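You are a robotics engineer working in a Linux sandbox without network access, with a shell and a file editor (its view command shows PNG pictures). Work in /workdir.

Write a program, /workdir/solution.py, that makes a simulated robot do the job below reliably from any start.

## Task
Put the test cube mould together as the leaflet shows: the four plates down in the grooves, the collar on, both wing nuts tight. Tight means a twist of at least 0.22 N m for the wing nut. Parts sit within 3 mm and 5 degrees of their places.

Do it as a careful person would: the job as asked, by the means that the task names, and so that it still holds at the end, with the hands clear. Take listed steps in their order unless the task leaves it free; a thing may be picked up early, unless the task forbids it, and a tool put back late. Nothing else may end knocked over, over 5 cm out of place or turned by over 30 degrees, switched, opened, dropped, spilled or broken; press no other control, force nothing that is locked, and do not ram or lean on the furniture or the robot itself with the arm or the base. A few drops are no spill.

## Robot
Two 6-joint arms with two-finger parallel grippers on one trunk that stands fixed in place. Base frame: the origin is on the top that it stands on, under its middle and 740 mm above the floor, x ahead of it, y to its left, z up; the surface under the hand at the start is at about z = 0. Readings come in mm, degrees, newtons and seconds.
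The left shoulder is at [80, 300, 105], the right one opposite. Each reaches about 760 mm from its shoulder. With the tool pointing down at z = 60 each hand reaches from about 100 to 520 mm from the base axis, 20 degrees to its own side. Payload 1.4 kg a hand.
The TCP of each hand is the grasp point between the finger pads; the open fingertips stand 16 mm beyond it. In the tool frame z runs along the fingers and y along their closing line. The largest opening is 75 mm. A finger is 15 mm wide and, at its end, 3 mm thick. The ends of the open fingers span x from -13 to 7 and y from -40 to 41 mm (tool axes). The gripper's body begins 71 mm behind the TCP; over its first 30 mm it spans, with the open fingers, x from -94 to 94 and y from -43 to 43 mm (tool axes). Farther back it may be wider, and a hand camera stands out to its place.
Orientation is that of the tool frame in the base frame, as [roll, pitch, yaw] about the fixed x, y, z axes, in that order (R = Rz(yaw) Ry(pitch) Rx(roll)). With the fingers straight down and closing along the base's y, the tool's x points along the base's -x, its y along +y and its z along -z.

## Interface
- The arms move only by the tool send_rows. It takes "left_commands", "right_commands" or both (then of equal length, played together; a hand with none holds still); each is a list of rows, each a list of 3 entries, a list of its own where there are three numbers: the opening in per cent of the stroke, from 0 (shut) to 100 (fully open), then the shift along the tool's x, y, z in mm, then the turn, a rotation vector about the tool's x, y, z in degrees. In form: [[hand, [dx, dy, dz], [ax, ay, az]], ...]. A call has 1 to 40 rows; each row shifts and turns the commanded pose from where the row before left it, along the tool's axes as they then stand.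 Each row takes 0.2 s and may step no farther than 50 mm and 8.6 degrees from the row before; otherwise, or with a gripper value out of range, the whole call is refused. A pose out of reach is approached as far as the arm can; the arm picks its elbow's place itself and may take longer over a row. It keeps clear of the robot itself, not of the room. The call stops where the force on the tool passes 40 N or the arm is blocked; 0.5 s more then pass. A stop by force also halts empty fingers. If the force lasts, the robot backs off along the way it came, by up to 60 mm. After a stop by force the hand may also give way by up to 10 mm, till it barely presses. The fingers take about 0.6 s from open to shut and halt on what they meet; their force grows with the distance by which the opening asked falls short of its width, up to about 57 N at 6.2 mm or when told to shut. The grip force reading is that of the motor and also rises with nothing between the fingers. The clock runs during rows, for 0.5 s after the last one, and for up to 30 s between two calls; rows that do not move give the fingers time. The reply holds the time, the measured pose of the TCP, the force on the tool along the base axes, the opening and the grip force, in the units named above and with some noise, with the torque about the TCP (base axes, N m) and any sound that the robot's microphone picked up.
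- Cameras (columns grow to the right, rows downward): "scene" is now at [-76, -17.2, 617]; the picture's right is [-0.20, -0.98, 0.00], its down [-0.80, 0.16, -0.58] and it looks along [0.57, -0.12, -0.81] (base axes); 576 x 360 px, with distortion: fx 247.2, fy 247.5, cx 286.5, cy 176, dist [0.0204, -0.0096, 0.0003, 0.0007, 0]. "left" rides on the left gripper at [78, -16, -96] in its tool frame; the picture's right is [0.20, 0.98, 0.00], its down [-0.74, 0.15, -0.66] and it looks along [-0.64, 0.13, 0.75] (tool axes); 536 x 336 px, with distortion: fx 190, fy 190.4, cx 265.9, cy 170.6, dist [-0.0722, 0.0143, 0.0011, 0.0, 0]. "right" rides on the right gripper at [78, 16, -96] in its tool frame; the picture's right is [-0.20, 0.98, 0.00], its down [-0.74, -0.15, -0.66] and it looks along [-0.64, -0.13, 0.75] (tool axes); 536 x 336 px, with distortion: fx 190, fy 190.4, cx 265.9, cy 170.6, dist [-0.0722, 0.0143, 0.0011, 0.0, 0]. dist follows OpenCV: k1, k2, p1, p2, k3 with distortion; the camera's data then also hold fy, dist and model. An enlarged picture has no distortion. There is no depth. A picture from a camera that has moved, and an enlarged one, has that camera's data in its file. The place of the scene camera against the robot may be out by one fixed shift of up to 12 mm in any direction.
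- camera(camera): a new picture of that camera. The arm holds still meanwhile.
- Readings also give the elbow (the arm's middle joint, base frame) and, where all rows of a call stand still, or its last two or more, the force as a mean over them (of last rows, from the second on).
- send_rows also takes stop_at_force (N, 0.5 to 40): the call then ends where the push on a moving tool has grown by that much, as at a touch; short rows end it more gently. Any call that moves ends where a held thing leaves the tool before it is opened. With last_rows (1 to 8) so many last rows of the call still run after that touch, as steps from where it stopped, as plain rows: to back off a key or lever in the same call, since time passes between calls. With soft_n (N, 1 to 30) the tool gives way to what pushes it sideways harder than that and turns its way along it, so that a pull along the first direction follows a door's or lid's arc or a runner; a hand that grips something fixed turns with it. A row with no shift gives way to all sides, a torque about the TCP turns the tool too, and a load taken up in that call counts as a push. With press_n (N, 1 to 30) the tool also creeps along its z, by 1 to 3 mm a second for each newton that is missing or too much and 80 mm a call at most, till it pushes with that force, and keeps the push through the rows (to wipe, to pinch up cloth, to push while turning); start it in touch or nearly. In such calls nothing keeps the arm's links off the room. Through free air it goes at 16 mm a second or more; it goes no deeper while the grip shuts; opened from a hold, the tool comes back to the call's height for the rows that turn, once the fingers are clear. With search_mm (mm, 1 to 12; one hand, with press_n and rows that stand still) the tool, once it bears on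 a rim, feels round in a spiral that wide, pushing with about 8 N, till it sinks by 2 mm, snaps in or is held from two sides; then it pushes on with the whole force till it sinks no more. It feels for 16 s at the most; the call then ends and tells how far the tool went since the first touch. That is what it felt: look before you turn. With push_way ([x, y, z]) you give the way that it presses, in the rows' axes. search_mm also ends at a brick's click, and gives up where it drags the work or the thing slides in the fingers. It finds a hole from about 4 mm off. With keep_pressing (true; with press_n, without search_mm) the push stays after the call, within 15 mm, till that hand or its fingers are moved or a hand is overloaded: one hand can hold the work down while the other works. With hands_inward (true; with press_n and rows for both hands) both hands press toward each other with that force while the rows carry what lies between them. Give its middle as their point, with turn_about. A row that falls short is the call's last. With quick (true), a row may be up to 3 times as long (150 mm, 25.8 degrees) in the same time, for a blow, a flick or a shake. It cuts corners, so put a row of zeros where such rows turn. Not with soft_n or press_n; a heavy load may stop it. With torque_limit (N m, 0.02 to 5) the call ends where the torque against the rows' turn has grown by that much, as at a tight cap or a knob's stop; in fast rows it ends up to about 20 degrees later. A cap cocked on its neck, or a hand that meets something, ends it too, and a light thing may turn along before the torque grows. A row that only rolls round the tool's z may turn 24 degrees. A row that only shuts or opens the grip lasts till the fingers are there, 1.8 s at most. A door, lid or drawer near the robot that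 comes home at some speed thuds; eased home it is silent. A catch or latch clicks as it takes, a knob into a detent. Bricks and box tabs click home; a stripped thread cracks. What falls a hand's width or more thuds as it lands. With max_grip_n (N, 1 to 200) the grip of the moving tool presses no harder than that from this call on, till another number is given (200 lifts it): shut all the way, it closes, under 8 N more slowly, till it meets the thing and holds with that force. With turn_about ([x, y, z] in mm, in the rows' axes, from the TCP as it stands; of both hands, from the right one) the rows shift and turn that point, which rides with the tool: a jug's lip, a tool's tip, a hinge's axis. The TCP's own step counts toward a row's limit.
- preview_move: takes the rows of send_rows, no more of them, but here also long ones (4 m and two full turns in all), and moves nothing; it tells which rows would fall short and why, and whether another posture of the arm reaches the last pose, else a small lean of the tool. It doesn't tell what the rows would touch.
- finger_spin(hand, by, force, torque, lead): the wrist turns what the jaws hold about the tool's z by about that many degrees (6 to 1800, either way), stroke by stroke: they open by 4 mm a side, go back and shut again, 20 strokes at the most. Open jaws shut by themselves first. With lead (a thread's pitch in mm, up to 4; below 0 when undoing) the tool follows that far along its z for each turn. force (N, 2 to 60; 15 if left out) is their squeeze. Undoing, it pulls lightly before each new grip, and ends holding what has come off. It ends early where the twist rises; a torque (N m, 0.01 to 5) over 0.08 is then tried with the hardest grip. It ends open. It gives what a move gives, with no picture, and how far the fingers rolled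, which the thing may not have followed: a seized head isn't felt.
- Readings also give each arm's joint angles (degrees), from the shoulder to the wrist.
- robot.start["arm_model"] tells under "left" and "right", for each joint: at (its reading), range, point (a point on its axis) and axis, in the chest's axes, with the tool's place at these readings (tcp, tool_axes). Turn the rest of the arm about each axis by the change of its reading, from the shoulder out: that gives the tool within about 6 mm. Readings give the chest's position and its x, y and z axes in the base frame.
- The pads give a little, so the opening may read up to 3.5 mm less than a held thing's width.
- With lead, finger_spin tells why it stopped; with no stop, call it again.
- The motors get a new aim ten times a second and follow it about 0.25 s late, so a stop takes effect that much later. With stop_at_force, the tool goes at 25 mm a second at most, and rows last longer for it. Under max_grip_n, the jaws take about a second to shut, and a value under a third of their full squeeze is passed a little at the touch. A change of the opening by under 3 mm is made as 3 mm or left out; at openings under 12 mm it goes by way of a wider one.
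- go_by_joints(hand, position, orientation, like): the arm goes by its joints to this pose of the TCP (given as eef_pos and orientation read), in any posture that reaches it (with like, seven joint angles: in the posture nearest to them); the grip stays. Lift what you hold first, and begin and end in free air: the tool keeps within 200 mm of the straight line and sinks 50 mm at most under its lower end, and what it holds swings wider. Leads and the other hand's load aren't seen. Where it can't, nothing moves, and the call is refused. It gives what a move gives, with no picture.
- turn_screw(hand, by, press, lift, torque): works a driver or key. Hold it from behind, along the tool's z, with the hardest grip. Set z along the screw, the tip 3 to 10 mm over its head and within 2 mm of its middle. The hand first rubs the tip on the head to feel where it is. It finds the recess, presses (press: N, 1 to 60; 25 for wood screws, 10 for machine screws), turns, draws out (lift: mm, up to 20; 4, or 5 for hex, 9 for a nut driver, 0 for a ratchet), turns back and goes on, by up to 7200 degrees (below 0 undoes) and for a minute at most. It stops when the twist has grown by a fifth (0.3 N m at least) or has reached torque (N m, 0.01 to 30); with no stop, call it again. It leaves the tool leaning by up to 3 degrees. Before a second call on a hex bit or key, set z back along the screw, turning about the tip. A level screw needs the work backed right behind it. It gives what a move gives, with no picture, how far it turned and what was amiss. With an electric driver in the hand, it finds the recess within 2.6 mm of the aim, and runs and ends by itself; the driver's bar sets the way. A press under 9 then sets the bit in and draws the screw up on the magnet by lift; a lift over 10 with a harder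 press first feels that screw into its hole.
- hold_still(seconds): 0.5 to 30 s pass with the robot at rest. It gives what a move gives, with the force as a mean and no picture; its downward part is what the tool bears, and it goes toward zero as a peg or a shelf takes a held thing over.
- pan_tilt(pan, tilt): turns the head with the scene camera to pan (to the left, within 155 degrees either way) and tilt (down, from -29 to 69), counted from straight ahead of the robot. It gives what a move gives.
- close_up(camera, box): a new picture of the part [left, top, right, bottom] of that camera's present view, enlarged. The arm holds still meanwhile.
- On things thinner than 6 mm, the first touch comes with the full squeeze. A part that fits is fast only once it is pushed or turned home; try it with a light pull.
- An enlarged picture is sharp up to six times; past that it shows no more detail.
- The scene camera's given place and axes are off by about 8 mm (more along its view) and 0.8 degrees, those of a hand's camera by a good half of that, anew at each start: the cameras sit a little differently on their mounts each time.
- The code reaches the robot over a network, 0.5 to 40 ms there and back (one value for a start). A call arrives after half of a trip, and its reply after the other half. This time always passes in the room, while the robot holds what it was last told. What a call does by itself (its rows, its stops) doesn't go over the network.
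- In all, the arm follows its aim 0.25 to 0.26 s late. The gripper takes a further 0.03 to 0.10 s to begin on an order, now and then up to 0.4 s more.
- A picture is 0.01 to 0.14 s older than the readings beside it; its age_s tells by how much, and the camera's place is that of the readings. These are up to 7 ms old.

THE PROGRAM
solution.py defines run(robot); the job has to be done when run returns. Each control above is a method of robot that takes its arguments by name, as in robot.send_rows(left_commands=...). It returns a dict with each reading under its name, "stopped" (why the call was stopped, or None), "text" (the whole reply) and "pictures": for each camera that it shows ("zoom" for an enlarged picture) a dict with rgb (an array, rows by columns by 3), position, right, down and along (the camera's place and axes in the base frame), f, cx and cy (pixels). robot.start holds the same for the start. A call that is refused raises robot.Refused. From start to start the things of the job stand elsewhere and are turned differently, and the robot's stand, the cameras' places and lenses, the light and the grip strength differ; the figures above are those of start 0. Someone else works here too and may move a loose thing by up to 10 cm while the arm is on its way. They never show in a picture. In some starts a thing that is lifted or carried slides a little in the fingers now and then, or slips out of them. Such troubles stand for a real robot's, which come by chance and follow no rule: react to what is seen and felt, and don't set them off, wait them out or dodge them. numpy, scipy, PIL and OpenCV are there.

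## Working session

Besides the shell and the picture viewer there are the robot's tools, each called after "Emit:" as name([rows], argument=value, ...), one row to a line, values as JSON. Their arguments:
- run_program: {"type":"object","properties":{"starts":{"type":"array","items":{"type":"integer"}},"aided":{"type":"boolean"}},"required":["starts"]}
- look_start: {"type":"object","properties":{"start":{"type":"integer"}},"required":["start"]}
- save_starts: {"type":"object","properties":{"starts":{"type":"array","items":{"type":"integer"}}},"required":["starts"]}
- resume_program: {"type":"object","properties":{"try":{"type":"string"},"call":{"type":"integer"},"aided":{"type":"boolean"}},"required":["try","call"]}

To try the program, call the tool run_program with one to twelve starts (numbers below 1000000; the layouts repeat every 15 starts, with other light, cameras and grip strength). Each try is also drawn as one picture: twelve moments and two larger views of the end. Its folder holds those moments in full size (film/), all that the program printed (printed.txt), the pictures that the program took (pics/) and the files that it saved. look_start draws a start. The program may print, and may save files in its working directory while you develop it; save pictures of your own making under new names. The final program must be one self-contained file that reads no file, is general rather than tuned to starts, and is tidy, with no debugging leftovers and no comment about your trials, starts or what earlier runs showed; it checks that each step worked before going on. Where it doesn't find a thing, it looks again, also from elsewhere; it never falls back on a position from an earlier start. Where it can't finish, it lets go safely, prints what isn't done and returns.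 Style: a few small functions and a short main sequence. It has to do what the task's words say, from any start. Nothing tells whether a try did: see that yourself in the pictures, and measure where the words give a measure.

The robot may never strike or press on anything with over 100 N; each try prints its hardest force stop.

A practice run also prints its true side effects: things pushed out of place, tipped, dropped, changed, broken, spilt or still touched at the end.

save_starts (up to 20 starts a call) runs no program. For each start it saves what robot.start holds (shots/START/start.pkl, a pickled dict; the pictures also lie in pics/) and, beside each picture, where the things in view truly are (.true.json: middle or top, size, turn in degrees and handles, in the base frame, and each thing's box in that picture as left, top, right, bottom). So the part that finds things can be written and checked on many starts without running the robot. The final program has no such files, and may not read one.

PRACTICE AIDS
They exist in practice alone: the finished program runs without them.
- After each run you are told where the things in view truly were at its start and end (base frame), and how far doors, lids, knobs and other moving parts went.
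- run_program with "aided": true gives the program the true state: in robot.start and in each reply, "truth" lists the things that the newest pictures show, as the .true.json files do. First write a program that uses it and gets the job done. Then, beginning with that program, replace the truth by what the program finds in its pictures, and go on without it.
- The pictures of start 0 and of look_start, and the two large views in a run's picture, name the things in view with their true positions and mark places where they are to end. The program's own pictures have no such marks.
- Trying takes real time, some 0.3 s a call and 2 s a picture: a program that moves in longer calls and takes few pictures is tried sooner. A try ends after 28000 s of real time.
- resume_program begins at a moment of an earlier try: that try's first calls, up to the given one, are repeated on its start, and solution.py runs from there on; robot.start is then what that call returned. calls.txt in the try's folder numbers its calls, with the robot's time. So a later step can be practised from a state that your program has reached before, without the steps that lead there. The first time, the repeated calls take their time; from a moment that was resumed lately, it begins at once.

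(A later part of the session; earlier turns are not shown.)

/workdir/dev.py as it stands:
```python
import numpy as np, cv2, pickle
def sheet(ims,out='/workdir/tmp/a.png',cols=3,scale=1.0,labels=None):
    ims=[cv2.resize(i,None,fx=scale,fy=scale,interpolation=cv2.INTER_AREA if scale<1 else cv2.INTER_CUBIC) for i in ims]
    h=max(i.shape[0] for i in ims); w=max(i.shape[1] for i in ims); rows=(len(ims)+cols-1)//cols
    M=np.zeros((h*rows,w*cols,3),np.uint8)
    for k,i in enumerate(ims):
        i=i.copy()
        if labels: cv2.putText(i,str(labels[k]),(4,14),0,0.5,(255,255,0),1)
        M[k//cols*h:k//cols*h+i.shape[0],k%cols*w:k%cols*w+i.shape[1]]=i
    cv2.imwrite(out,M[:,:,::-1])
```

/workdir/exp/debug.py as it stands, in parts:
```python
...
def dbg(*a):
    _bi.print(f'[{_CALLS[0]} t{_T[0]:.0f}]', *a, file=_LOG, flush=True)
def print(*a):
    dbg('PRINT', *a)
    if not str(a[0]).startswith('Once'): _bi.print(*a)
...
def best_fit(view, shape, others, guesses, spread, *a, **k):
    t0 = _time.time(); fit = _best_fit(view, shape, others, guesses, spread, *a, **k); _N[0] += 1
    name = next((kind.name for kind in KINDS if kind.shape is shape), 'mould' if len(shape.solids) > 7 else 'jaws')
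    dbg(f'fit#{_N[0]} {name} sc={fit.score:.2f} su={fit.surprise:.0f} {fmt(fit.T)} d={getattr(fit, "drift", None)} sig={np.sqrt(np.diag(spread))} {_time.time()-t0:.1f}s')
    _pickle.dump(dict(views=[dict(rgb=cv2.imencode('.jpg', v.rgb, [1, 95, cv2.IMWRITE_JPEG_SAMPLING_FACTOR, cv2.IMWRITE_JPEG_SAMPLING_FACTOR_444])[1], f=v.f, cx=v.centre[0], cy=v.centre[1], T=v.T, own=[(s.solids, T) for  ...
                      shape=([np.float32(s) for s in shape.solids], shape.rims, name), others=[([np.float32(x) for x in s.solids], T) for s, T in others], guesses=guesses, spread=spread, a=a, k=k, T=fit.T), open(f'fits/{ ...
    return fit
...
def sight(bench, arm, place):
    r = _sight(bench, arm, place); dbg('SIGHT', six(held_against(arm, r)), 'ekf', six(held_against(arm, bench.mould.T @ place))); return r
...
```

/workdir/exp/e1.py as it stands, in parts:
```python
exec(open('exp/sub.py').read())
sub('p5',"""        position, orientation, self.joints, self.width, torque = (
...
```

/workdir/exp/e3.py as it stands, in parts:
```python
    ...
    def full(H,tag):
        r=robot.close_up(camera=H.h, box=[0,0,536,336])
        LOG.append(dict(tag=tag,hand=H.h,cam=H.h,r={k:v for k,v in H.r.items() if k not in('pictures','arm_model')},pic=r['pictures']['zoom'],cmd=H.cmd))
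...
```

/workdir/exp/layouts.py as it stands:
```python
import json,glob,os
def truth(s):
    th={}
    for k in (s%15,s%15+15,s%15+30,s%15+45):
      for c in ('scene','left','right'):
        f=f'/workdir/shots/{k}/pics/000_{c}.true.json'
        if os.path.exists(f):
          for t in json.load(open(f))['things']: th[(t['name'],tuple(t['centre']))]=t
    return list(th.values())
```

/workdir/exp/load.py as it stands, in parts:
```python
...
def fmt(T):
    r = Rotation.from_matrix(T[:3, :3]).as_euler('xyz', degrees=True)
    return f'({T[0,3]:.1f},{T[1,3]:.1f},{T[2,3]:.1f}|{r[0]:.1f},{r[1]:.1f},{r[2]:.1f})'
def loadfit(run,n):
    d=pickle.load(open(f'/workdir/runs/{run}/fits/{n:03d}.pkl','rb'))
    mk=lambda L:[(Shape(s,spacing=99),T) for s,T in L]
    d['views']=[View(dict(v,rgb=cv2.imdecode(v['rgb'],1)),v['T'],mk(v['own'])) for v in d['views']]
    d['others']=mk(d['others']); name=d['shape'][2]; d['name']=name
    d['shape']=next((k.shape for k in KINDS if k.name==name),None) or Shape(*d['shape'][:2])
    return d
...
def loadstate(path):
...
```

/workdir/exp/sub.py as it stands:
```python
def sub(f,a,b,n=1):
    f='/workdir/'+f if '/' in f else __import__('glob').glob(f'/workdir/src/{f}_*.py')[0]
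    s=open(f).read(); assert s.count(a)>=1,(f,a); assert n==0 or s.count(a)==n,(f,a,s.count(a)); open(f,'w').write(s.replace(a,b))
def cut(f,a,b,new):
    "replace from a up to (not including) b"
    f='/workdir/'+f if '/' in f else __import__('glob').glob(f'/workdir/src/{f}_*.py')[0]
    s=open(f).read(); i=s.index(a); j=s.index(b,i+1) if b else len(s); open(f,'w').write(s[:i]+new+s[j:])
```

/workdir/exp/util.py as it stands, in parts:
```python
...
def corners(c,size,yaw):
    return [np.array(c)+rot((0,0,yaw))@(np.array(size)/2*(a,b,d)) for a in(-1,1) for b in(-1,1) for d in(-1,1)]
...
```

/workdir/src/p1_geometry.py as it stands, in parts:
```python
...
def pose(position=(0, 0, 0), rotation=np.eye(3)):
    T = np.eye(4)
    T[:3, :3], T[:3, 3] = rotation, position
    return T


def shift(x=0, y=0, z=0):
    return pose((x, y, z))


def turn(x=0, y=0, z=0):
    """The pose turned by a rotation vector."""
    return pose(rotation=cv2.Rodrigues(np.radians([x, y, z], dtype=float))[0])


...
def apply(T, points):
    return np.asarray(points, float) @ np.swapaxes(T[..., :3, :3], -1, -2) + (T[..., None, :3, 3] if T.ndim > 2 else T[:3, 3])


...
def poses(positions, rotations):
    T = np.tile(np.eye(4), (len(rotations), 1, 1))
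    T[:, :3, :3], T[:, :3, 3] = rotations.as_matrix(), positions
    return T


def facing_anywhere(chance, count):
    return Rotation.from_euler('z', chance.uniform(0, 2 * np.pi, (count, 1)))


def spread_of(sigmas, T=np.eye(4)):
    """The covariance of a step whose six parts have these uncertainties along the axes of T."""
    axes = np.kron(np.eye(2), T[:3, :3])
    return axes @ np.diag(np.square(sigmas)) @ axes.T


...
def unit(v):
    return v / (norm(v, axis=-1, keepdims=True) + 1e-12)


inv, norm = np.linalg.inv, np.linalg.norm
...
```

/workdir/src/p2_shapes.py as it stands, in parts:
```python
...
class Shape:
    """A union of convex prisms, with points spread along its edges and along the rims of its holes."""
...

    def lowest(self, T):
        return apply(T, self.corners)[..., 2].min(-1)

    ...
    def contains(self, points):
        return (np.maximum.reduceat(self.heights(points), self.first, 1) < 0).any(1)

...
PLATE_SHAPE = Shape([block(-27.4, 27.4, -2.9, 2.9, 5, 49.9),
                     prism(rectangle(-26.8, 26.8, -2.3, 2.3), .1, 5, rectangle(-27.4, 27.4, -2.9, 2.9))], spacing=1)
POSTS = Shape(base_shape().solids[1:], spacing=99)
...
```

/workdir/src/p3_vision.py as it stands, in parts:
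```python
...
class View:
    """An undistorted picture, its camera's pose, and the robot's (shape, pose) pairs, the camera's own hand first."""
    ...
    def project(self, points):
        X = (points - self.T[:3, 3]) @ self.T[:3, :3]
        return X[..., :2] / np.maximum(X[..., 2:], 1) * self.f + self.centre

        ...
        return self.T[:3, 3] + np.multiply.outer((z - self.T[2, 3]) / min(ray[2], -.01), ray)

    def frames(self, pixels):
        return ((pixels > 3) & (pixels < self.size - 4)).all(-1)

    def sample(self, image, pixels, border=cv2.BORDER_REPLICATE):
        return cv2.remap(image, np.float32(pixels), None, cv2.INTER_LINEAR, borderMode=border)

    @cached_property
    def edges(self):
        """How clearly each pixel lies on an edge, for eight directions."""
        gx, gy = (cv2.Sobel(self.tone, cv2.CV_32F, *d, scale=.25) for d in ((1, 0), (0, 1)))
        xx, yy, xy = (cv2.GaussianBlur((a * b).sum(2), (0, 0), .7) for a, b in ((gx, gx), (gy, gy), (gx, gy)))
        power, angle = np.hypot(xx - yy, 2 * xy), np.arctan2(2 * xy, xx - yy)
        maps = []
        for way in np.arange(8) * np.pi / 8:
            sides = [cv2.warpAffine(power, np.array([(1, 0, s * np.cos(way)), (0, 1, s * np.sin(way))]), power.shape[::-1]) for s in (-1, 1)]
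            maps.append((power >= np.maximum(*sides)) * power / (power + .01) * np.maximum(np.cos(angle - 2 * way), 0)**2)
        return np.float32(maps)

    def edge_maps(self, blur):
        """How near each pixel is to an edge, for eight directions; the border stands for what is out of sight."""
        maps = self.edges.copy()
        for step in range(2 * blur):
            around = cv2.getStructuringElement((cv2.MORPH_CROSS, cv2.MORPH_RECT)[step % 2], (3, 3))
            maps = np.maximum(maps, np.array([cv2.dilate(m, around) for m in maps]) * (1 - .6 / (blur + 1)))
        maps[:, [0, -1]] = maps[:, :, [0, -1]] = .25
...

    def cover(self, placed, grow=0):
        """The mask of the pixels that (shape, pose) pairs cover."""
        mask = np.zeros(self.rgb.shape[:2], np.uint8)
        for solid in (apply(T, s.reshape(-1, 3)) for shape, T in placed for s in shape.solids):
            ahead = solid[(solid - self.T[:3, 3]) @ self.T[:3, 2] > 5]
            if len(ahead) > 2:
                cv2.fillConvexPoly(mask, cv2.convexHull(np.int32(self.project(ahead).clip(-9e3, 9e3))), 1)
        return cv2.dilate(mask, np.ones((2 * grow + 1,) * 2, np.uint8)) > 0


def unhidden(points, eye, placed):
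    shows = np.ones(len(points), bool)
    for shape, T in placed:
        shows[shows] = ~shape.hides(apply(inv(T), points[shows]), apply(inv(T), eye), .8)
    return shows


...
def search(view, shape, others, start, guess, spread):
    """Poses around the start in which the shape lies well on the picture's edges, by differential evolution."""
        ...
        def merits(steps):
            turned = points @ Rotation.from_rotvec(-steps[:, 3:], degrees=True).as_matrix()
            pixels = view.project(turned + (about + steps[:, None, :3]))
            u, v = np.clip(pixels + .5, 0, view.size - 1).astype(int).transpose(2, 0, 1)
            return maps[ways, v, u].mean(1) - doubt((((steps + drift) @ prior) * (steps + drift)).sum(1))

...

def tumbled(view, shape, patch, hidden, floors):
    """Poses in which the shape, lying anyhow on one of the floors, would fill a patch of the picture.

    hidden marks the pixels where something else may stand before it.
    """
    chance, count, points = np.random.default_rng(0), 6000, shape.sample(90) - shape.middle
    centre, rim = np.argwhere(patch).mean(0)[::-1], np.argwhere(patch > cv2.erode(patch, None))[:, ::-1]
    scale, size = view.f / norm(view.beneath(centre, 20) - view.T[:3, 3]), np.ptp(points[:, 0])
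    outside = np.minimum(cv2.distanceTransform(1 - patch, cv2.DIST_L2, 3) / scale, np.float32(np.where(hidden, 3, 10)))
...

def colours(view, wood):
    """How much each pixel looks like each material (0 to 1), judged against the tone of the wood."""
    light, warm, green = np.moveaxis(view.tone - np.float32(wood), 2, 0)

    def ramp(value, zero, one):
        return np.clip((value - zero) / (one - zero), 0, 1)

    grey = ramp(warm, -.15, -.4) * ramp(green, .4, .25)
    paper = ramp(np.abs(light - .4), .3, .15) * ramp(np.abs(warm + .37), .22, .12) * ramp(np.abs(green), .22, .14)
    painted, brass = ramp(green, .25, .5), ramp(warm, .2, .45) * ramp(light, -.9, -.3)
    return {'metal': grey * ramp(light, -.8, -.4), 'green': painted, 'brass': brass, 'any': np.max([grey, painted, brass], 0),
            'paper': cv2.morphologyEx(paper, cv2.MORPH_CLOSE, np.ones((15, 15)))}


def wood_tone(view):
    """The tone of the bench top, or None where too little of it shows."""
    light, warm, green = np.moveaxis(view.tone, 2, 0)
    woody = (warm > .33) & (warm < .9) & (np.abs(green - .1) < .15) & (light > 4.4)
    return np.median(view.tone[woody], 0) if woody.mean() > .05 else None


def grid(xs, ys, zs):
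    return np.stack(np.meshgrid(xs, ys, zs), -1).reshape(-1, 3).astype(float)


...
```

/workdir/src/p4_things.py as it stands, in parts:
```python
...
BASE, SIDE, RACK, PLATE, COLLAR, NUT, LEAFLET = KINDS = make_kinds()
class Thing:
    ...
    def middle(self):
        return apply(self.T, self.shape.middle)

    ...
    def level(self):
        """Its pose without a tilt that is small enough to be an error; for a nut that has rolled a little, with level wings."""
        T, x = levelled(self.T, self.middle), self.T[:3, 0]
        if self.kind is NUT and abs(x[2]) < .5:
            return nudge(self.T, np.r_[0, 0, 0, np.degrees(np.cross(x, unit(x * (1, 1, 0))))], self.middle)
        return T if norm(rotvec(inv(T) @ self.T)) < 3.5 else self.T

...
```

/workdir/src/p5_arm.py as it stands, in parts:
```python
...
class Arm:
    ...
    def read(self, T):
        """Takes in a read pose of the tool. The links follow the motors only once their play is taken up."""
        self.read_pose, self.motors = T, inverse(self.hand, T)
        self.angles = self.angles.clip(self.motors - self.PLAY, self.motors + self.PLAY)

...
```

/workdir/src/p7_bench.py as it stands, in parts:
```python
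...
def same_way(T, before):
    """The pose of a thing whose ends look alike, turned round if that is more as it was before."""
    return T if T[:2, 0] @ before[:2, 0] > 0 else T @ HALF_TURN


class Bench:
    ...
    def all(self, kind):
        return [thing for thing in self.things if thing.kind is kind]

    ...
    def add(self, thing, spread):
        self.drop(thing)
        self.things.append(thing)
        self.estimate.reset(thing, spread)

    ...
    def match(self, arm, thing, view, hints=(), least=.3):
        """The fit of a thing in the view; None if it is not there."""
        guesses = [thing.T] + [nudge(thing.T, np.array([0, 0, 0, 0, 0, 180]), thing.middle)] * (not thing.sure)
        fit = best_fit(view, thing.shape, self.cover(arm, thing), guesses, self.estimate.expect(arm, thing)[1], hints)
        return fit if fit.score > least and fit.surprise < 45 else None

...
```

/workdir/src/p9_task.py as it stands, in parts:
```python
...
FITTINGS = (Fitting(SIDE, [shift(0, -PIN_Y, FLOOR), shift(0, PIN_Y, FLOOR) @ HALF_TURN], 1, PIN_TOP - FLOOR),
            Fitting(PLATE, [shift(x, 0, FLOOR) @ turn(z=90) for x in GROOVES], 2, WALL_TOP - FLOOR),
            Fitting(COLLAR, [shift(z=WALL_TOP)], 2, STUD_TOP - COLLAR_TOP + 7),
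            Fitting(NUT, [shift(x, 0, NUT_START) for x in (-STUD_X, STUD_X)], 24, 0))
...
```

View /workdir/tmp/a.png

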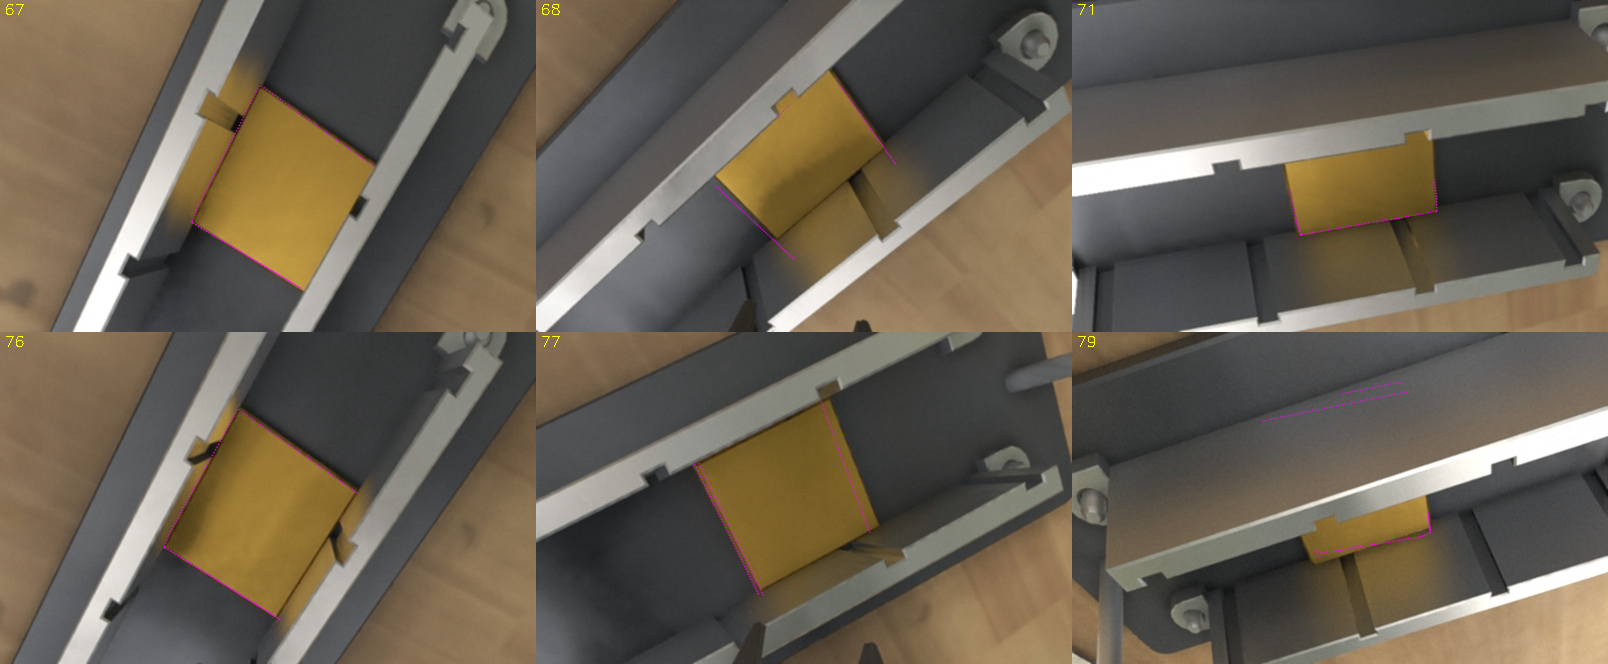

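```bash
cd /workdir
grep -E "plate sc" runs/025_start2/dbg.txt | awk 'NR%40==3' | cut -c1-90 | head -8; python3 - <<'EOF'
exec(open('exp/load.py').read())
ims=[]
for r,n in (('027_start11',67),('027_start11',77),('027_start11',71)):
    d=loadfit(r,n); v=d['views'][0]; c=v.project(apply(d['T'],[PLATE_SHAPE.middle]))[0].astype(int)
    x0,y0=max(c[0]-130,0),max(c[1]-130,0); ims.append(cv2.resize(v.rgb[y0:y0+260,x0:x0+260],(520,520),interpolation=cv2.INTER_CUBIC))
import re
for r in ('025_start2','025_start7','025_start13'):
    L=open(f'runs/{r}/dbg.txt').read().split('\n')
    k=[i for i,l in enumerate(L) if 'held moved' in l and 'plate sc' in L[i-1]][0]; n=int(re.search(r'fit#(\d+)',L[k-1]).group(1))
    d=loadfit(r,n); v=d['views'][0]; c=v.project(apply(d['T'],[PLATE_SHAPE.middle]))[0].astype(int)
    x0,y0=max(c[0]-130,0),max(c[1]-130,0); ims.append(cv2.resize(v.rgb[y0:y0+260,x0:x0+260],(520,520),interpolation=cv2.INTER_CUBIC))
sheet(ims,'tmp/a.png',3,1,list('abcdef'))
EOF
```

```text
[123 t256] fit#55 plate sc=0.73 su=4 (217.7,-218.1,33.8|-0.0,-1.0,177.5) d=[-0.5  0.3 -0.4
[221 t555] fit#118 plate sc=0.78 su=0 (302.2,-10.3,64.1|-0.1,-0.6,-124.4) d=[-0.  -0.1 -0.
[327 t861] fit#177 plate sc=0.71 su=1 (304.0,-5.4,53.6|-0.3,0.5,-125.9) d=[ 1.3  1.6 -2.8 
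[440 t1169] fit#238 plate sc=0.63 su=1 (306.2,-5.7,56.8|-0.0,1.7,-124.7) d=[ 0.1  0.2 -0. 
[539 t1435] fit#298 plate sc=0.75 su=1 (258.7,25.8,62.7|0.3,0.2,55.4) d=[ 1.4  1.7 -2.8  0
[636 t1739] fit#362 plate sc=0.82 su=0 (296.0,102.9,33.9|-0.8,-1.2,133.9) d=[ 0.4 -0.4  1.
[760 t2090] fit#419 plate sc=0.65 su=0 (353.3,-36.4,54.9|-0.3,-0.7,54.7) d=[ 0.4  0.5 -0.4
[871 t2381] fit#480 plate sc=0.71 su=0 (355.2,-33.9,56.0|0.1,-1.8,55.3) d=[ 0.1  0.1  0.1 
```

View /workdir/tmp/a.png

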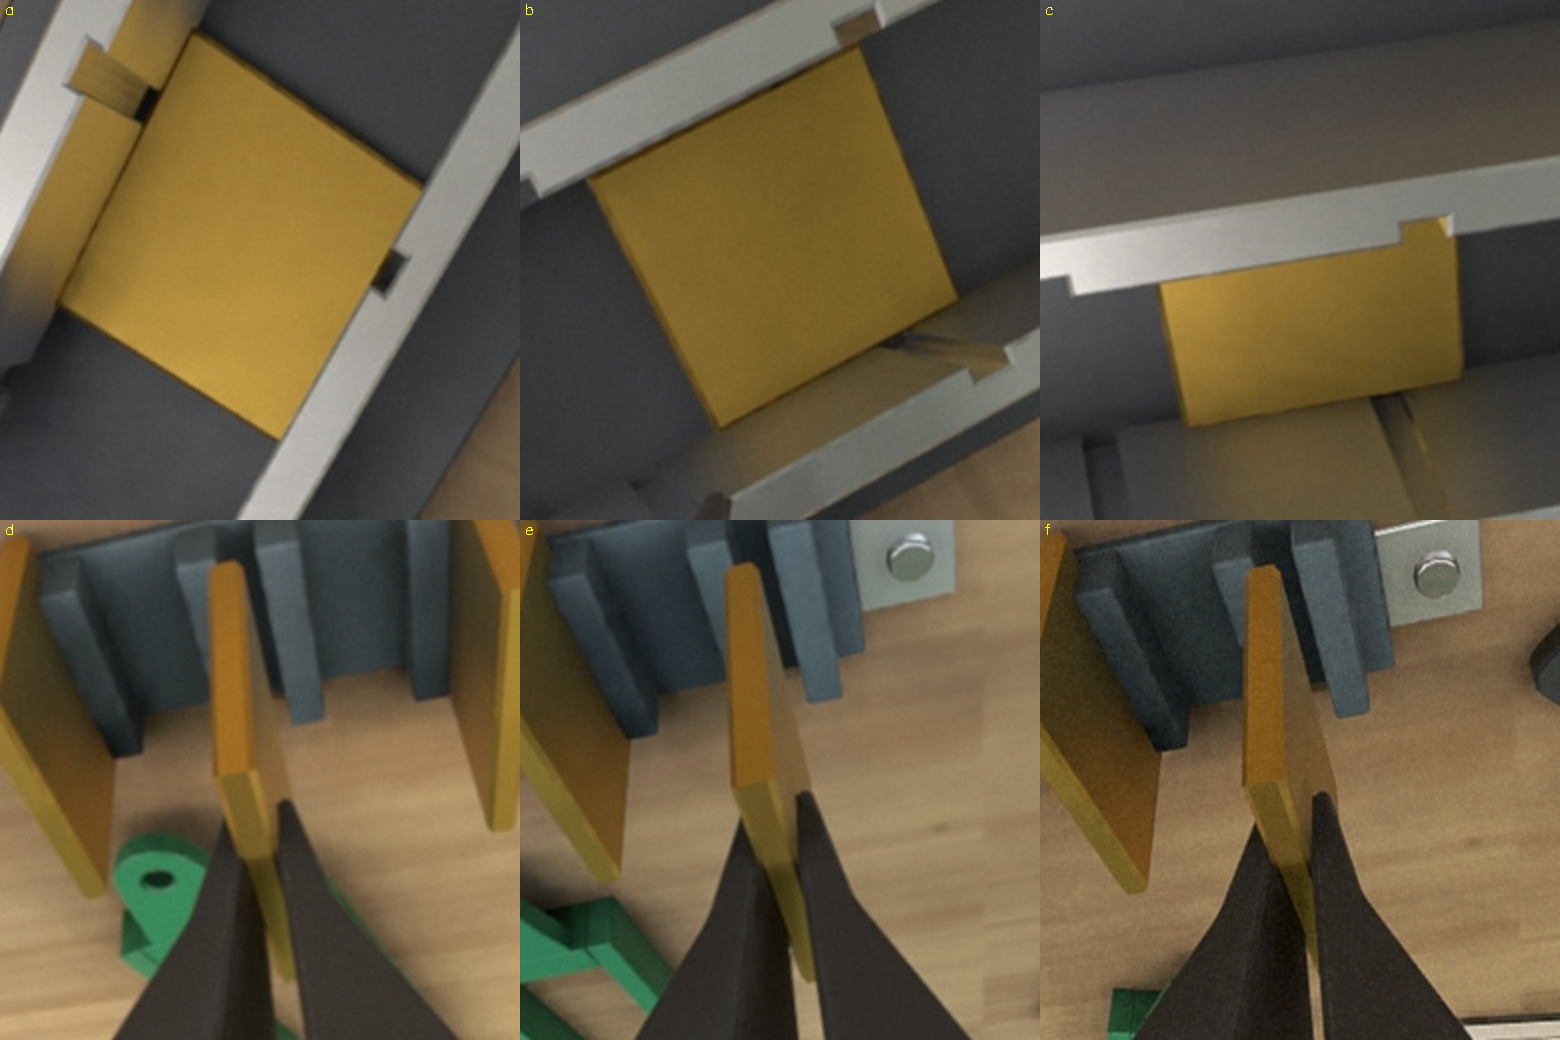

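```bash
cd /workdir && cat > tmp/e.py <<'EOF'
exec(open('exp/sub.py').read())
sub('p2','''    def lowest(self, T):''','''    @cached_property
    def skin(self):
        """Points spread over its faces, and the faces' normals."""
        points = np.random.default_rng(0).uniform(self.corners.min(0) - 1, self.corners.max(0) + 1, (5000, 3))
        heights = self.heights(points)
        off = np.maximum.reduceat(heights, self.first, 1).min(1)
        k = np.flatnonzero((off > 0) & (off < 1))[:150]
        normals = self.planes[np.argmax(heights[k] == off[k, None], 1), :3]
        return points[k] - normals * off[k, None], normals

    def lowest(self, T):''')
sub('p3','''    def frames(self, pixels):''','''    def indices(self, points):
        """The rows and columns in which points show; the border stands for what is out of sight."""
        u, v = np.moveaxis(np.clip(self.project(points) + .5, 0, self.size - 1).astype(int), -1, 0)
        return v, u

    def frames(self, pixels):''')
cut('p3','''    def cover(self, placed, grow=0):''','def unhidden','''    def outline(self, corners):
        """The mask of the pixels that a convex solid covers."""
        mask, ahead = np.zeros(self.rgb.shape[:2], np.uint8), corners[(corners - self.T[:3, 3]) @ self.T[:3, 2] > 5]
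        return cv2.fillConvexPoly(mask, cv2.convexHull(np.int32(self.project(ahead).clip(-9e3, 9e3))), 1) if len(ahead) > 2 else mask

    def cover(self, placed, grow=0):
        """The mask of the pixels that (shape, pose) pairs cover."""
        mask = sum((self.outline(apply(T, s.reshape(-1, 3))) for shape, T in placed for s in shape.solids), np.zeros(self.rgb.shape[:2]))
        return cv2.dilate(mask, np.ones((2 * grow + 1,) * 2)) > 0

    def depths(self, placed):
        """How far ahead of the camera the nearest of the (shape, pose) pairs is, in each pixel."""
        depths = np.full(self.rgb.shape[:2], 1e9)
        for shape, T in placed:
            eye = inv(T) @ self.T
            for solid, planes in zip(shape.solids, np.split(shape.planes, shape.first[1:])):
                v, u = np.nonzero(self.outline(apply(T, solid.reshape(-1, 3))))
                rays = level((np.c_[u, v] - self.centre) / self.f, 1) @ eye[:3, :3].T
                entries = (planes @ eye[:, 3]) / np.maximum(-rays @ planes[:, :3].T, 1e-9)
                depths[v, u] = np.minimum(depths[v, u], entries.max(1))
        return depths


''')
sub('p3','''            pixels = view.project(turned + (about + steps[:, None, :3]))
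            u, v = np.clip(pixels + .5, 0, view.size - 1).astype(int).transpose(2, 0, 1)
''','''            v, u = view.indices(turned + (about + steps[:, None, :3]))
''')
cut('p3','def tumbled(','def colours(','''class Testimony:
    """What one view says about where a fallen part lies. likeness is 1 in pixels that look like the part, and -1 in those that don't."""

    def __init__(self, view, likeness, others):
        self.view, self.likeness = view, cv2.GaussianBlur(likeness, (0, 0), 2)
        self.depths = np.where(view.blind, 0, view.depths(others))
        self.depths[[0, -1]] = self.depths[:, [0, -1]] = 0
        self.edges = view.edge_maps(int(view.f / 90) + 1) - .3

    def merits(self, shape, T):
        """How well the shape's faces and edges, in each of these poses, agree with the view."""
        view, eyes, k = self.view, apply(inv(T), [self.view.T[:3, 3]]), np.flatnonzero(shape.sharp)[::shape.sharp.sum() // 140 + 1]

        def shown(points):
            v, u = view.indices(points)
            return v, u, (points - view.T[:3, 3]) @ view.T[:3, 2] < self.depths[v, u] + 4

        v, u, shows = shown(apply(T, shape.skin[0]))
        faces = (shows * self.likeness[v, u] * np.maximum((unit(eyes - shape.skin[0]) * shape.skin[1]).sum(2), 0)).mean(1)
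        points = apply(T, shape.points[k])
        v, u, shows = shown(points)
        along = view.project(apply(T, shape.points[k] + shape.tangents[k])) - view.project(points)
        ways = np.round(np.arctan2(-along[..., 0], along[..., 1]) * 8 / np.pi).astype(int) % 8
        shows &= (((eyes - shape.points[k]) * shape.normals[:, None, k]).sum(3) > 0).any(0)
        return 2 * faces + (shows * self.edges[ways, v, u]).mean(1)


def tumbled(testimonies, shape, others, centre):
    """The poses near centre, resting on the bench or on the others, that agree best with the testimonies, and their merits."""
    chance, points, size = np.random.default_rng(0), np.r_[shape.sample(100), shape.skin[0][:50]], np.ptp(shape.corners[:, 0])
    above = View({'rgb': np.zeros((500, 500, 3)), 'f': 1e5, 'cx': 250, 'cy': 250}, shift(*centre[:2], 1e5) @ turn(x=180))
    ground = np.maximum(1e5 - above.depths(others), 0)
    grounds = np.array([change(ground, np.ones((5, 5))) for change in (cv2.erode, cv2.dilate)])

    def gaps(T):
        placed = apply(T, points)
        v, u = above.indices(placed)
        return placed[..., 2] - grounds[:, v, u]

    def merits(T):
        sunk, aloft = gaps(T)
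        unlikely = (-sunk - 1).clip(0, 8).mean(1) / 4 + (aloft.min(1) - 1).clip(0, 10) / 60
        return np.mean([testimony.merits(shape, T) for testimony in testimonies], 0) - unlikely

    def shaken(T, by):
        steps = chance.normal(size=(len(T), 6)) * by * chance.random((len(T), 1)) * (chance.random((len(T), 6)) < .6)
        turns = Rotation.from_rotvec(steps[:, 3:] * (2, 2, 2) / (size + 40)) * Rotation.from_matrix(T[:, :3, :3])
        return poses(apply(T, [shape.middle])[:, 0] + steps[:, :3], turns) @ pose(-shape.middle)

    count = 8000
    square = facing_anywhere(chance, count) * Rotation.create_group('O')[chance.integers(24, size=count)]
    T = shaken(poses(centre + chance.normal(size=(count, 3)) * (8 + size / 10), square) @ pose(-shape.middle), 25)
    T[:, 2, 3] -= gaps(T).min(2)[chance.integers(2, size=count), np.arange(count)]
    scores = np.concatenate([merits(part) for part in np.split(T, 20)])
    for count, steps, by in ((300, 25, 14), (80, 60, 7), (30, 80, 3)):
        T, scores = (a[np.argsort(-scores)[:count]] for a in (T, scores))
        for _ in range(steps):
            trials = shaken(T, by)
            trial_scores = merits(trials)
            T, scores = np.where((trial_scores > scores)[:, None, None], trials, T), np.maximum(scores, trial_scores)
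    return T[np.argsort(-scores)], -np.sort(-scores)


''')
EOF
python3 tmp/e.py; grep -E "fit#" runs/026_start5/dbg.txt | awk '{print $1,$3,$4,$5}' | tr '\n' ' ' | cut -c1-3000; echo; grep -E "fit#" runs/027_start11/dbg.txt | awk '{print $1,$3,$4,$5}' | tr '\n' ' ' | cut -c1-2400
```

```text
[107 fit#46 mould sc=0.62 [109 fit#47 side sc=0.54 [109 fit#48 side sc=0.58 [111 fit#49 side sc=0.48 [115 fit#50 side sc=0.60 [118 fit#51 mould sc=0.63 [120 fit#52 side sc=0.58 [120 fit#53 side sc=0.61 [121 fit#54 side sc=0.39 [125 fit#55 mould sc=0.66 [127 fit#56 side sc=0.36 [127 fit#57 side sc=0.43 [128 fit#58 side sc=0.55 [128 fit#59 side sc=0.50 [129 fit#60 side sc=0.43 [129 fit#61 side sc=0.48 [130 fit#62 side sc=0.61 [130 fit#63 side sc=0.63 [131 fit#64 side sc=0.65 [132 fit#65 side sc=0.65 [136 fit#66 mould sc=0.64 [138 fit#67 side sc=0.52 [138 fit#68 side sc=0.52 [139 fit#69 side sc=0.65 [139 fit#70 side sc=0.63 [141 fit#71 side sc=0.51 [142 fit#72 side sc=0.41 [148 fit#73 side sc=0.13 [149 fit#74 side sc=0.25 [152 fit#75 mould sc=0.67 [154 fit#76 side sc=0.81 [154 fit#77 side sc=0.57 [159 fit#78 side sc=0.52 [161 fit#79 side sc=0.46 [164 fit#80 mould sc=0.57 [166 fit#81 side sc=0.48 [166 fit#82 side sc=0.73 [167 fit#83 side sc=0.46 [167 fit#84 side sc=0.48 [168 fit#85 side sc=0.76 [168 fit#86 side sc=0.63 [171 fit#87 side sc=0.40 [174 fit#88 mould sc=0.68 [176 fit#89 side sc=0.48 [176 fit#90 side sc=0.44 [177 fit#91 side sc=0.54 [177 fit#92 side sc=0.45 [180 fit#93 mould sc=0.57 [182 fit#94 side sc=0.49 [182 fit#95 side sc=0.50 [186 fit#96 side sc=0.49 [188 fit#97 side sc=0.57 [191 fit#98 mould sc=0.65 [193 fit#99 side sc=0.57 [193 fit#100 side sc=0.58 [194 fit#101 side sc=0.41 [195 fit#102 side sc=0.41 [200 fit#103 side sc=0.22 [201 fit#104 side sc=0.30 [206 fit#105 mould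 sc=0.69 [208 fit#106 side sc=0.53 [208 fit#107 side sc=0.55 [209 fit#108 side sc=0.64 [209 fit#109 side sc=0.68 [211 fit#110 side sc=0.02 [214 fit#111 mould sc=0.60 [216 fit#112 side sc=0.58 [216 fit#113 side sc=0.65 [217 fit#114 side sc=0.27 [221 fit#115 mould sc=0.67 [223 fit#116 side sc=0.47 [223 fit#117 side sc=0.46 [224 fit#118 side sc=0.61 [224 fit#119 side sc=0.62 [225 fit#120 side sc=0.64 [225 fit#121 side sc=0.64 [226 fit#122 side sc=0.59 [227 fit#123 side sc=0.44 [232 fit#124 side sc=0.07 [233 fit#125 side sc=0.10 [236 fit#126 side sc=0.63 [236 fit#127 side sc=0.64 [237 fit#128 side sc=0.66 [238 fit#129 side sc=0.67 [245 fit#130 side sc=0.16 [246 fit#131 side sc=0.53 [253 fit#132 side sc=0.24 [254 fit#133 side sc=0.33 [257 fit#134 mould sc=0.73 [259 fit#135 side sc=0.59 [259 fit#136 side sc=0.47 [260 fit#137 side sc=0.64 [260 fit#138 side sc=0.74 [261 fit#139 side sc=0.64 [261 fit#140 side sc=0.48 [262 fit#141 side sc=0.55 [262 fit#142 side sc=0.55 [264 fit#143 side sc=0.63 [266 fit#144 side sc=0.74 [270 fit#145 side sc=0.68 [272 fit#146 side sc=0.59 [278 fit#147 side sc=0.50 [278 fit#148 side sc=0.68 [278 fit#149 side sc=0.68 [281 fit#150 mould sc=0.33 [283 fit#151 mould sc=0.32 [284 fit#152 side sc=0.58 [284 fit#153 side sc=0.58 [284 fit#154 side sc=0.59 [286 fit#155 side sc=0.66 [286 fit#156 side sc=0.65 [286 fit#157 side sc=0.66 [286 fit#158 mould sc=0.33 [296 fit#159 side sc=0.64 [296 fit#160 side sc=0.66 [296 fit#161 side sc=0.68 [296 fit#162 mould sc=

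[160 fit#65 mould sc=0.70 [162 fit#66 plate sc=0.78 [162 fit#67 plate sc=0.81 [164 fit#68 plate sc=0.34 [167 fit#69 mould sc=0.66 [169 fit#70 plate sc=0.73 [169 fit#71 plate sc=0.82 [170 fit#72 plate sc=0.80 [171 fit#73 plate sc=0.82 [174 fit#74 mould sc=0.67 [176 fit#75 plate sc=0.86 [176 fit#76 plate sc=0.85 [178 fit#77 plate sc=0.42 [180 fit#78 plate sc=0.54 [187 fit#79 plate sc=0.21 [188 fit#80 plate sc=0.34 [193 fit#81 mould sc=0.62 [195 fit#82 plate sc=0.88 [195 fit#83 plate sc=0.88 [197 fit#84 plate sc=0.72 [199 fit#85 plate sc=0.71 [202 fit#86 mould sc=0.67 [204 fit#87 plate sc=0.47 [204 fit#88 plate sc=0.66 [205 fit#89 plate sc=0.19 [205 fit#90 plate sc=0.49 [207 fit#91 plate sc=0.62 [210 fit#92 mould sc=0.64 [212 fit#93 plate sc=0.71 [212 fit#94 plate sc=0.93 [214 fit#95 plate sc=0.93 [216 fit#96 plate sc=0.84 [219 fit#97 mould sc=0.65 [221 fit#98 plate sc=0.71 [221 fit#99 plate sc=0.68 [223 fit#100 plate sc=0.36 [226 fit#101 mould sc=0.65 [228 fit#102 plate sc=0.67 [228 fit#103 plate sc=0.74 [229 fit#104 plate sc=0.29 [229 fit#105 plate sc=0.43 [231 fit#106 plate sc=0.60 [233 fit#107 plate sc=0.68 [236 fit#108 mould sc=0.61 [238 fit#109 plate sc=0.54 [238 fit#110 plate sc=0.52 [240 fit#111 plate sc=0.34 [243 fit#112 mould sc=0.66 [245 fit#113 plate sc=0.82 [245 fit#114 plate sc=0.82 [247 fit#115 plate sc=0.86 [249 fit#116 plate sc=0.94 [252 fit#117 mould sc=0.65 [254 fit#118 plate sc=0.66 [254 fit#119 plate sc=0.66 [256 fit#120 plate sc=0.47 [258 fit#121 plate sc=0.49 [263 fit#122 plate sc=0.29 [264 fit#123 plate sc=0.49 [269 fit#124 mould sc=0.62 [271 fit#125 plate sc=0.70 [271 fit#126 plate sc=0.70 [273 fit#127 plate sc=0.41 [277 fit#128 mould sc=0.69 [279 fit#129 plate sc=0.50 [279 fit#130 plate sc=0.50 [280 fit#131 plate sc=0.51 [281 fit#132 plate sc=0.51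 [286 fit#133 plate sc=0.14 [287 fit#134 plate sc=0.50 [289 fit#135 plate sc=0.32 [297 fit#136 mould sc=0.70 [299 fit#137 plate sc=0.68 [299 fit#138 plate sc=0.67 [301 fit#139 plate sc=0.20 [306 fit#140 mould sc=0.66 [308 fit#141 plate sc=0.63 [308 fit#142 plate sc=0.63 [310 fit#143 plate sc=0.37 [314 fit#144 mould sc=0.70 [316 fit#145 plate sc=0.43 [316 fit#146 plate sc=0.53 [317 fit#147 plate sc=0.53 [318 fit#148 plate sc=0.54 [321 fit#149 plate sc=0.33 [322 fit#150 plate sc=0.61 [324 fit#151 plate sc=0.30 [325 fit#152 plate sc=0.45 [328 fit#153 mould sc=0.65 [330 fit#154 plate sc=0.83 [330 
```

```bash
cd /workdir && cat > exp/h1.py <<'EOF'
# builds tmp/hunt_*.pkl: anchored views of the fallen part
exec(open('exp/load.py').read())
import re
for run,state,kind,mt,pt in (('026_start5','025_start5/states/0100_side1.pkl',SIDE,(267,288,-93),(273,287,15)),('027_start11','025_start11/states/0156_plate4.pkl',PLATE,(369,36,173),(385,34,11))):
    b=loadstate(state); M=b.mould.T; Mt=same_way(shift(*mt[:2])@turn(z=mt[2]),M); mid=apply(M@inv(Mt),pt)
    seen=set(); out=[]
    for l in open(f'runs/{run}/dbg.txt'):
        m=re.match(r'\[(\d+) t\d+\] fit#(\d+) (\w+)',l)
        if not m or m[3]!=kind.name or m[1] in seen: continue
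        seen.add(m[1]); d=loadfit(run,int(m[2])); v=d['views'][0]
        px=v.project(mid+grid([-25,25],[-25,25],[0]))
        if not v.frames(px).all(): continue
        fit=best_fit(v,b.mould.shape,[],[M],spread_of((4,4,4,.7,.7,.7)))
        way=unit(v.T[:3,3]-mid)
        print(run,m[2],f'{fit.score:.2f}',fit.drift,way,int(norm(v.T[:3,3]-mid)),int(v.f))
        if fit.score>.45:
            A=M@inv(fit.T); out.append(dict(n=int(m[2]),pic=dict(rgb=v.rgb,f=v.f,cx=v.centre[0],cy=v.centre[1]),T=A@v.T,own=[(s.solids,A@T) for s,T in v.own],way=way))
        if len(out)>=14: break
    pickle.dump((state,kind.name,mid,out),open(f'tmp/hunt_{kind.name}.pkl','wb'))
EOF
python3 - < exp/h1.py
```

```text
026_start5 47 0.59 [-0.    0.18 -0.06  0.13  0.23  0.02] [-0.1  -0.24  0.97] 259 240
026_start5 49 0.54 [-0.55  1.24  3.05  0.03  0.43  0.17] [-0.55 -0.23  0.8 ] 264 338
026_start5 50 0.54 [-1.03  8.03  9.23 -0.35  0.61  0.62] [-0.18  0.18  0.97] 260 443
026_start5 52 0.64 [-2.16  2.    8.27 -0.74  0.5  -0.08] [-0.56 -0.28  0.78] 297 225
026_start5 54 0.64 [-2.55  2.13  8.08 -0.78  0.58 -0.13] [-0.56 -0.28  0.78] 297 278
026_start5 56 0.65 [0.06 0.76 0.1  0.12 0.5  0.02] [ 0.26 -0.52  0.81] 324 261
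026_start5 58 0.66 [-0.06  0.8   0.08  0.15  0.44  0.02] [ 0.26 -0.52  0.81] 324 301
026_start5 60 0.61 [-0.37  1.12 -0.14  0.22  0.61  0.03] [ 0.27 -0.52  0.81] 324 213
026_start5 67 0.71 [ 1.78  0.64  1.71 -0.3  -0.16  0.2 ] [ 0.7  -0.27  0.66] 381 197
026_start5 69 0.66 [ 0.05  0.57  0.81 -0.21  0.05  0.12] [ 0.7  -0.27  0.66] 381 288
026_start5 71 0.65 [-0.62  0.61  0.39 -0.26  0.13  0.21] [ 0.7  -0.27  0.66] 381 478
026_start5 72 0.65 [-0.54  0.68  0.35 -0.28  0.1   0.18] [ 0.7  -0.27  0.66] 381 476
026_start5 73 0.71 [ 2.56 -2.31  2.66 -0.28  0.49  0.05] [ 0.08 -0.38  0.92] 283 255
026_start5 74 0.70 [ 2.55 -2.46  3.12 -0.35  0.44  0.01] [ 0.08 -0.38  0.92] 283 232
027_start11 66 0.65 [ 0.45 -0.51  0.53 -0.22  0.57 -0.01] [ 0.06 -0.11  0.99] 281 674
027_start11 68 0.57 [ 2.16  0.67  0.61 -0.72  0.6   0.26] [0.15 0.35 0.93] 242 606
027_start11 70 0.58 [ 0.54 -0.48  0.26 -0.98  0.37 -0.16] [-0.07  0.46  0.89] 286 708
027_start11 72 0.55 [ 0.04  0.07  0.66 -0.58  0.38 -0.27] [-0.07  0.46  0.89] 286 731
027_start11 73 0.55 [ 0.23 -0.19  0.2  -0.68  0.38 -0.24] [-0.07  0.46  0.89] 286 731
027_start11 75 0.55 [ 0.52 -0.64 -0.1  -0.2   0.23 -0.17] [0.15 0.02 0.99] 279 717
027_start11 77 0.68 [ 0.23 -1.1   2.18 -0.21  0.52 -0.08] [-0.21  0.12  0.97] 241 601
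027_start11 78 0.63 [ 4.51 -0.15  0.98 -1.08 -0.21  0.22] [0.06 0.56 0.83] 235 594
027_start11 79 0.61 [-2.06 -0.78 -4.02  0.68  0.23  0.12] [-0.04 -0.59  0.8 ] 211 464
027_start11 80 0.60 [-2.05 -0.7  -4.03  0.71  0.21  0.1 ] [-0.04 -0.59  0.8 ] 211 465
027_start11 82 0.53 [-0.26 -0.25  1.12 -0.21  0.34 -0.07] [-0.08 -0.04  1.  ] 279 729
027_start11 84 0.64 [-0.09 -0.92  1.62 -0.16  0.4  -0.1 ] [-0.53  0.12  0.84] 242 600
027_start11 85 0.52 [-0.15  0.03  0.32 -0.06  0.65  0.13] [0.33 0.09 0.94] 238 587
027_start11 87 0.57 [ 0.13  0.26  0.85 -0.59  0.13  0.02] [0.31 0.32 0.89] 308 787
```

```bash
cd /workdir && cat > exp/h2.py <<'EOF'
exec(open('exp/load.py').read())
name=sys.argv[1]; N=int(sys.argv[2])
state,name,mid,data=pickle.load(open(f'tmp/hunt_{name}.pkl','rb')); b=loadstate(state); kind=next(k for k in KINDS if k.name==name)
b.things=[t for t in b.things if not (t.kind is kind and (kind is SIDE or t.middle[1]>-130))]
left=1 if kind is SIDE else 2
M=b.mould.T; sides=[s for s in FITTINGS[0].seats if b.mould.shape.contains(apply(s,[(0,0,25)]))[0]]
others=[(t.shape,t.T) for t in b.things]
same=[(t.shape,t.T) for t in b.things if t.kind.colour in (kind.colour,'paper')]+([(POSTS,M)]+[(SIDE.shape,M@s) for s in sides] if kind is SIDE else [])
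W=[]
for d in data:
    v=View(d['pic'],d['T'],[(Shape(s,spacing=99),T) for s,T in d['own']]); tone=wood_tone(v); b.wood[0]=tone if tone is not None else b.wood.get(0,(5,.5,.1))
    like=2*colours(v,b.wood[0])[kind.colour]-1; like=np.float32(np.where(v.cover(same,3),np.minimum(like,0),like))
    t0=time.time(); W.append(Testimony(v,like,others))
if 'show' in sys.argv: sheet([np.uint8(np.dstack([(w.likeness+1)*127,(w.depths.clip(100,400)-100)*.8,(w.edges.max(0)+.3)*255])) for w in W[:9]],'tmp/a.png',3,1,[d['n'] for d in data[:9]])
rng=np.random.default_rng(1)
for trial in range(N):
    while True:
        k=rng.choice(len(W),3,replace=False); w=np.array([data[i]['way'] for i in k])
        if (cdist(w,w)+np.eye(3)).min()>.25: break
    t0=time.time(); T,sc=tumbled([W[i] for i in k],kind.shape,others,mid+rng.normal(size=3)*(10,10,0))
    print([data[i]['n'] for i in k],f'{time.time()-t0:.1f}s',sc[[0,1,2,5,10,29]])
    for A in T[[0,1,5]]: print('    ',apply(inv(M),apply(A,kind.shape.middle))-apply(inv(M),mid),fmt(inv(M)@A))
EOF
python3 - plate 4 < exp/h2.py & python3 - side 4 show < exp/h2.py > tmp/o.txt; wait; cat tmp/o.txt
```

```text
[82, 84, 80] 4.0s [0.62 0.59 0.59 0.54 0.5  0.37]
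     [-0.83 -0.01  1.81] (15.5,-24.8,9.3|81.8,-1.1,-179.4)
     [-0.68  0.17  6.61] (15.2,24.2,24.3|-105.5,2.0,-179.9)
     [-1.89  0.67 13.93] (16.6,23.9,16.0|68.4,-13.5,-0.5)
[72, 80, 66] 4.0s [0.54 0.46 0.45 0.44 0.43 0.26]
     [ 0.58  0.1  -0.13] (16.7,25.1,10.8|89.8,0.6,-0.1)
     [ 0.31 -1.95 13.97] (15.5,18.7,39.0|-124.2,-0.6,-177.1)
     [ 1.46 -1.6  15.35] (20.0,17.8,41.8|128.9,9.6,0.5)
[80, 72, 84] 4.1s [0.46 0.45 0.43 0.28 0.21 0.13]
     [1.02 0.27 1.91] (17.7,25.2,12.1|88.1,1.7,-1.2)
     [-0.25 -0.09  2.94] (15.5,24.8,11.8|85.0,6.0,0.4)
     [-1.85  5.19 18.09] (-10.7,6.8,28.8|89.0,46.8,85.5)
[85, 82, 72] 4.0s [0.78 0.75 0.73 0.65 0.62 0.4 ]
     [-0.43  0.25  0.46] (15.5,25.2,10.5|87.7,1.1,0.3)
     [ 0.6  -0.1   8.11] (17.8,23.6,26.8|108.1,8.9,0.2)
     [-0.15 -0.54 10.29] (15.9,-22.3,9.0|60.4,-4.2,-177.8)
[71, 74, 49] 4.8s [0.25 0.25 0.25 0.22 0.2  0.16]
     [-0.32  9.03  9.24] (-1.6,28.1,23.8|-88.9,4.0,-178.6)
     [-0.59  9.17  8.27] (-1.8,28.2,23.6|-90.7,3.8,-178.8)
     [-0.61  7.33  7.07] (-0.9,26.4,21.2|87.9,0.0,-0.8)
[49, 73, 60] 4.5s [0.35 0.35 0.35 0.34 0.34 0.29]
     [0.09 8.18 5.64] (-1.1,27.2,20.8|90.4,-1.8,1.1)
     [-0.6  10.59 12.51] (-2.2,29.6,26.9|-88.7,5.9,-177.7)
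     [-0.59  8.97  9.27] (-0.7,28.0,23.2|87.6,-0.1,-1.2)
[72, 56, 49] 4.4s [0.38 0.37 0.37 0.37 0.35 0.31]
     [-0.27  7.    6.36] (-1.1,26.0,19.9|86.6,-0.6,0.3)
     [ 1.03 10.42  8.46] (0.3,29.4,24.8|93.1,-2.2,0.0)
     [-0.87 10.08 11.13] (-1.4,-21.1,26.0|-89.7,-0.6,0.3)
[74, 58, 50] 4.4s [0.46 0.46 0.46 0.46 0.45 0.4 ]
     [0.87 6.66 7.11] (0.4,25.7,22.5|90.9,0.1,-0.4)
     [1.03 6.86 9.24] (0.5,25.9,22.5|86.0,-2.0,-0.3)
     [-1.36  7.41 10.34] (-2.0,26.5,25.8|91.1,-4.9,-0.2)
```

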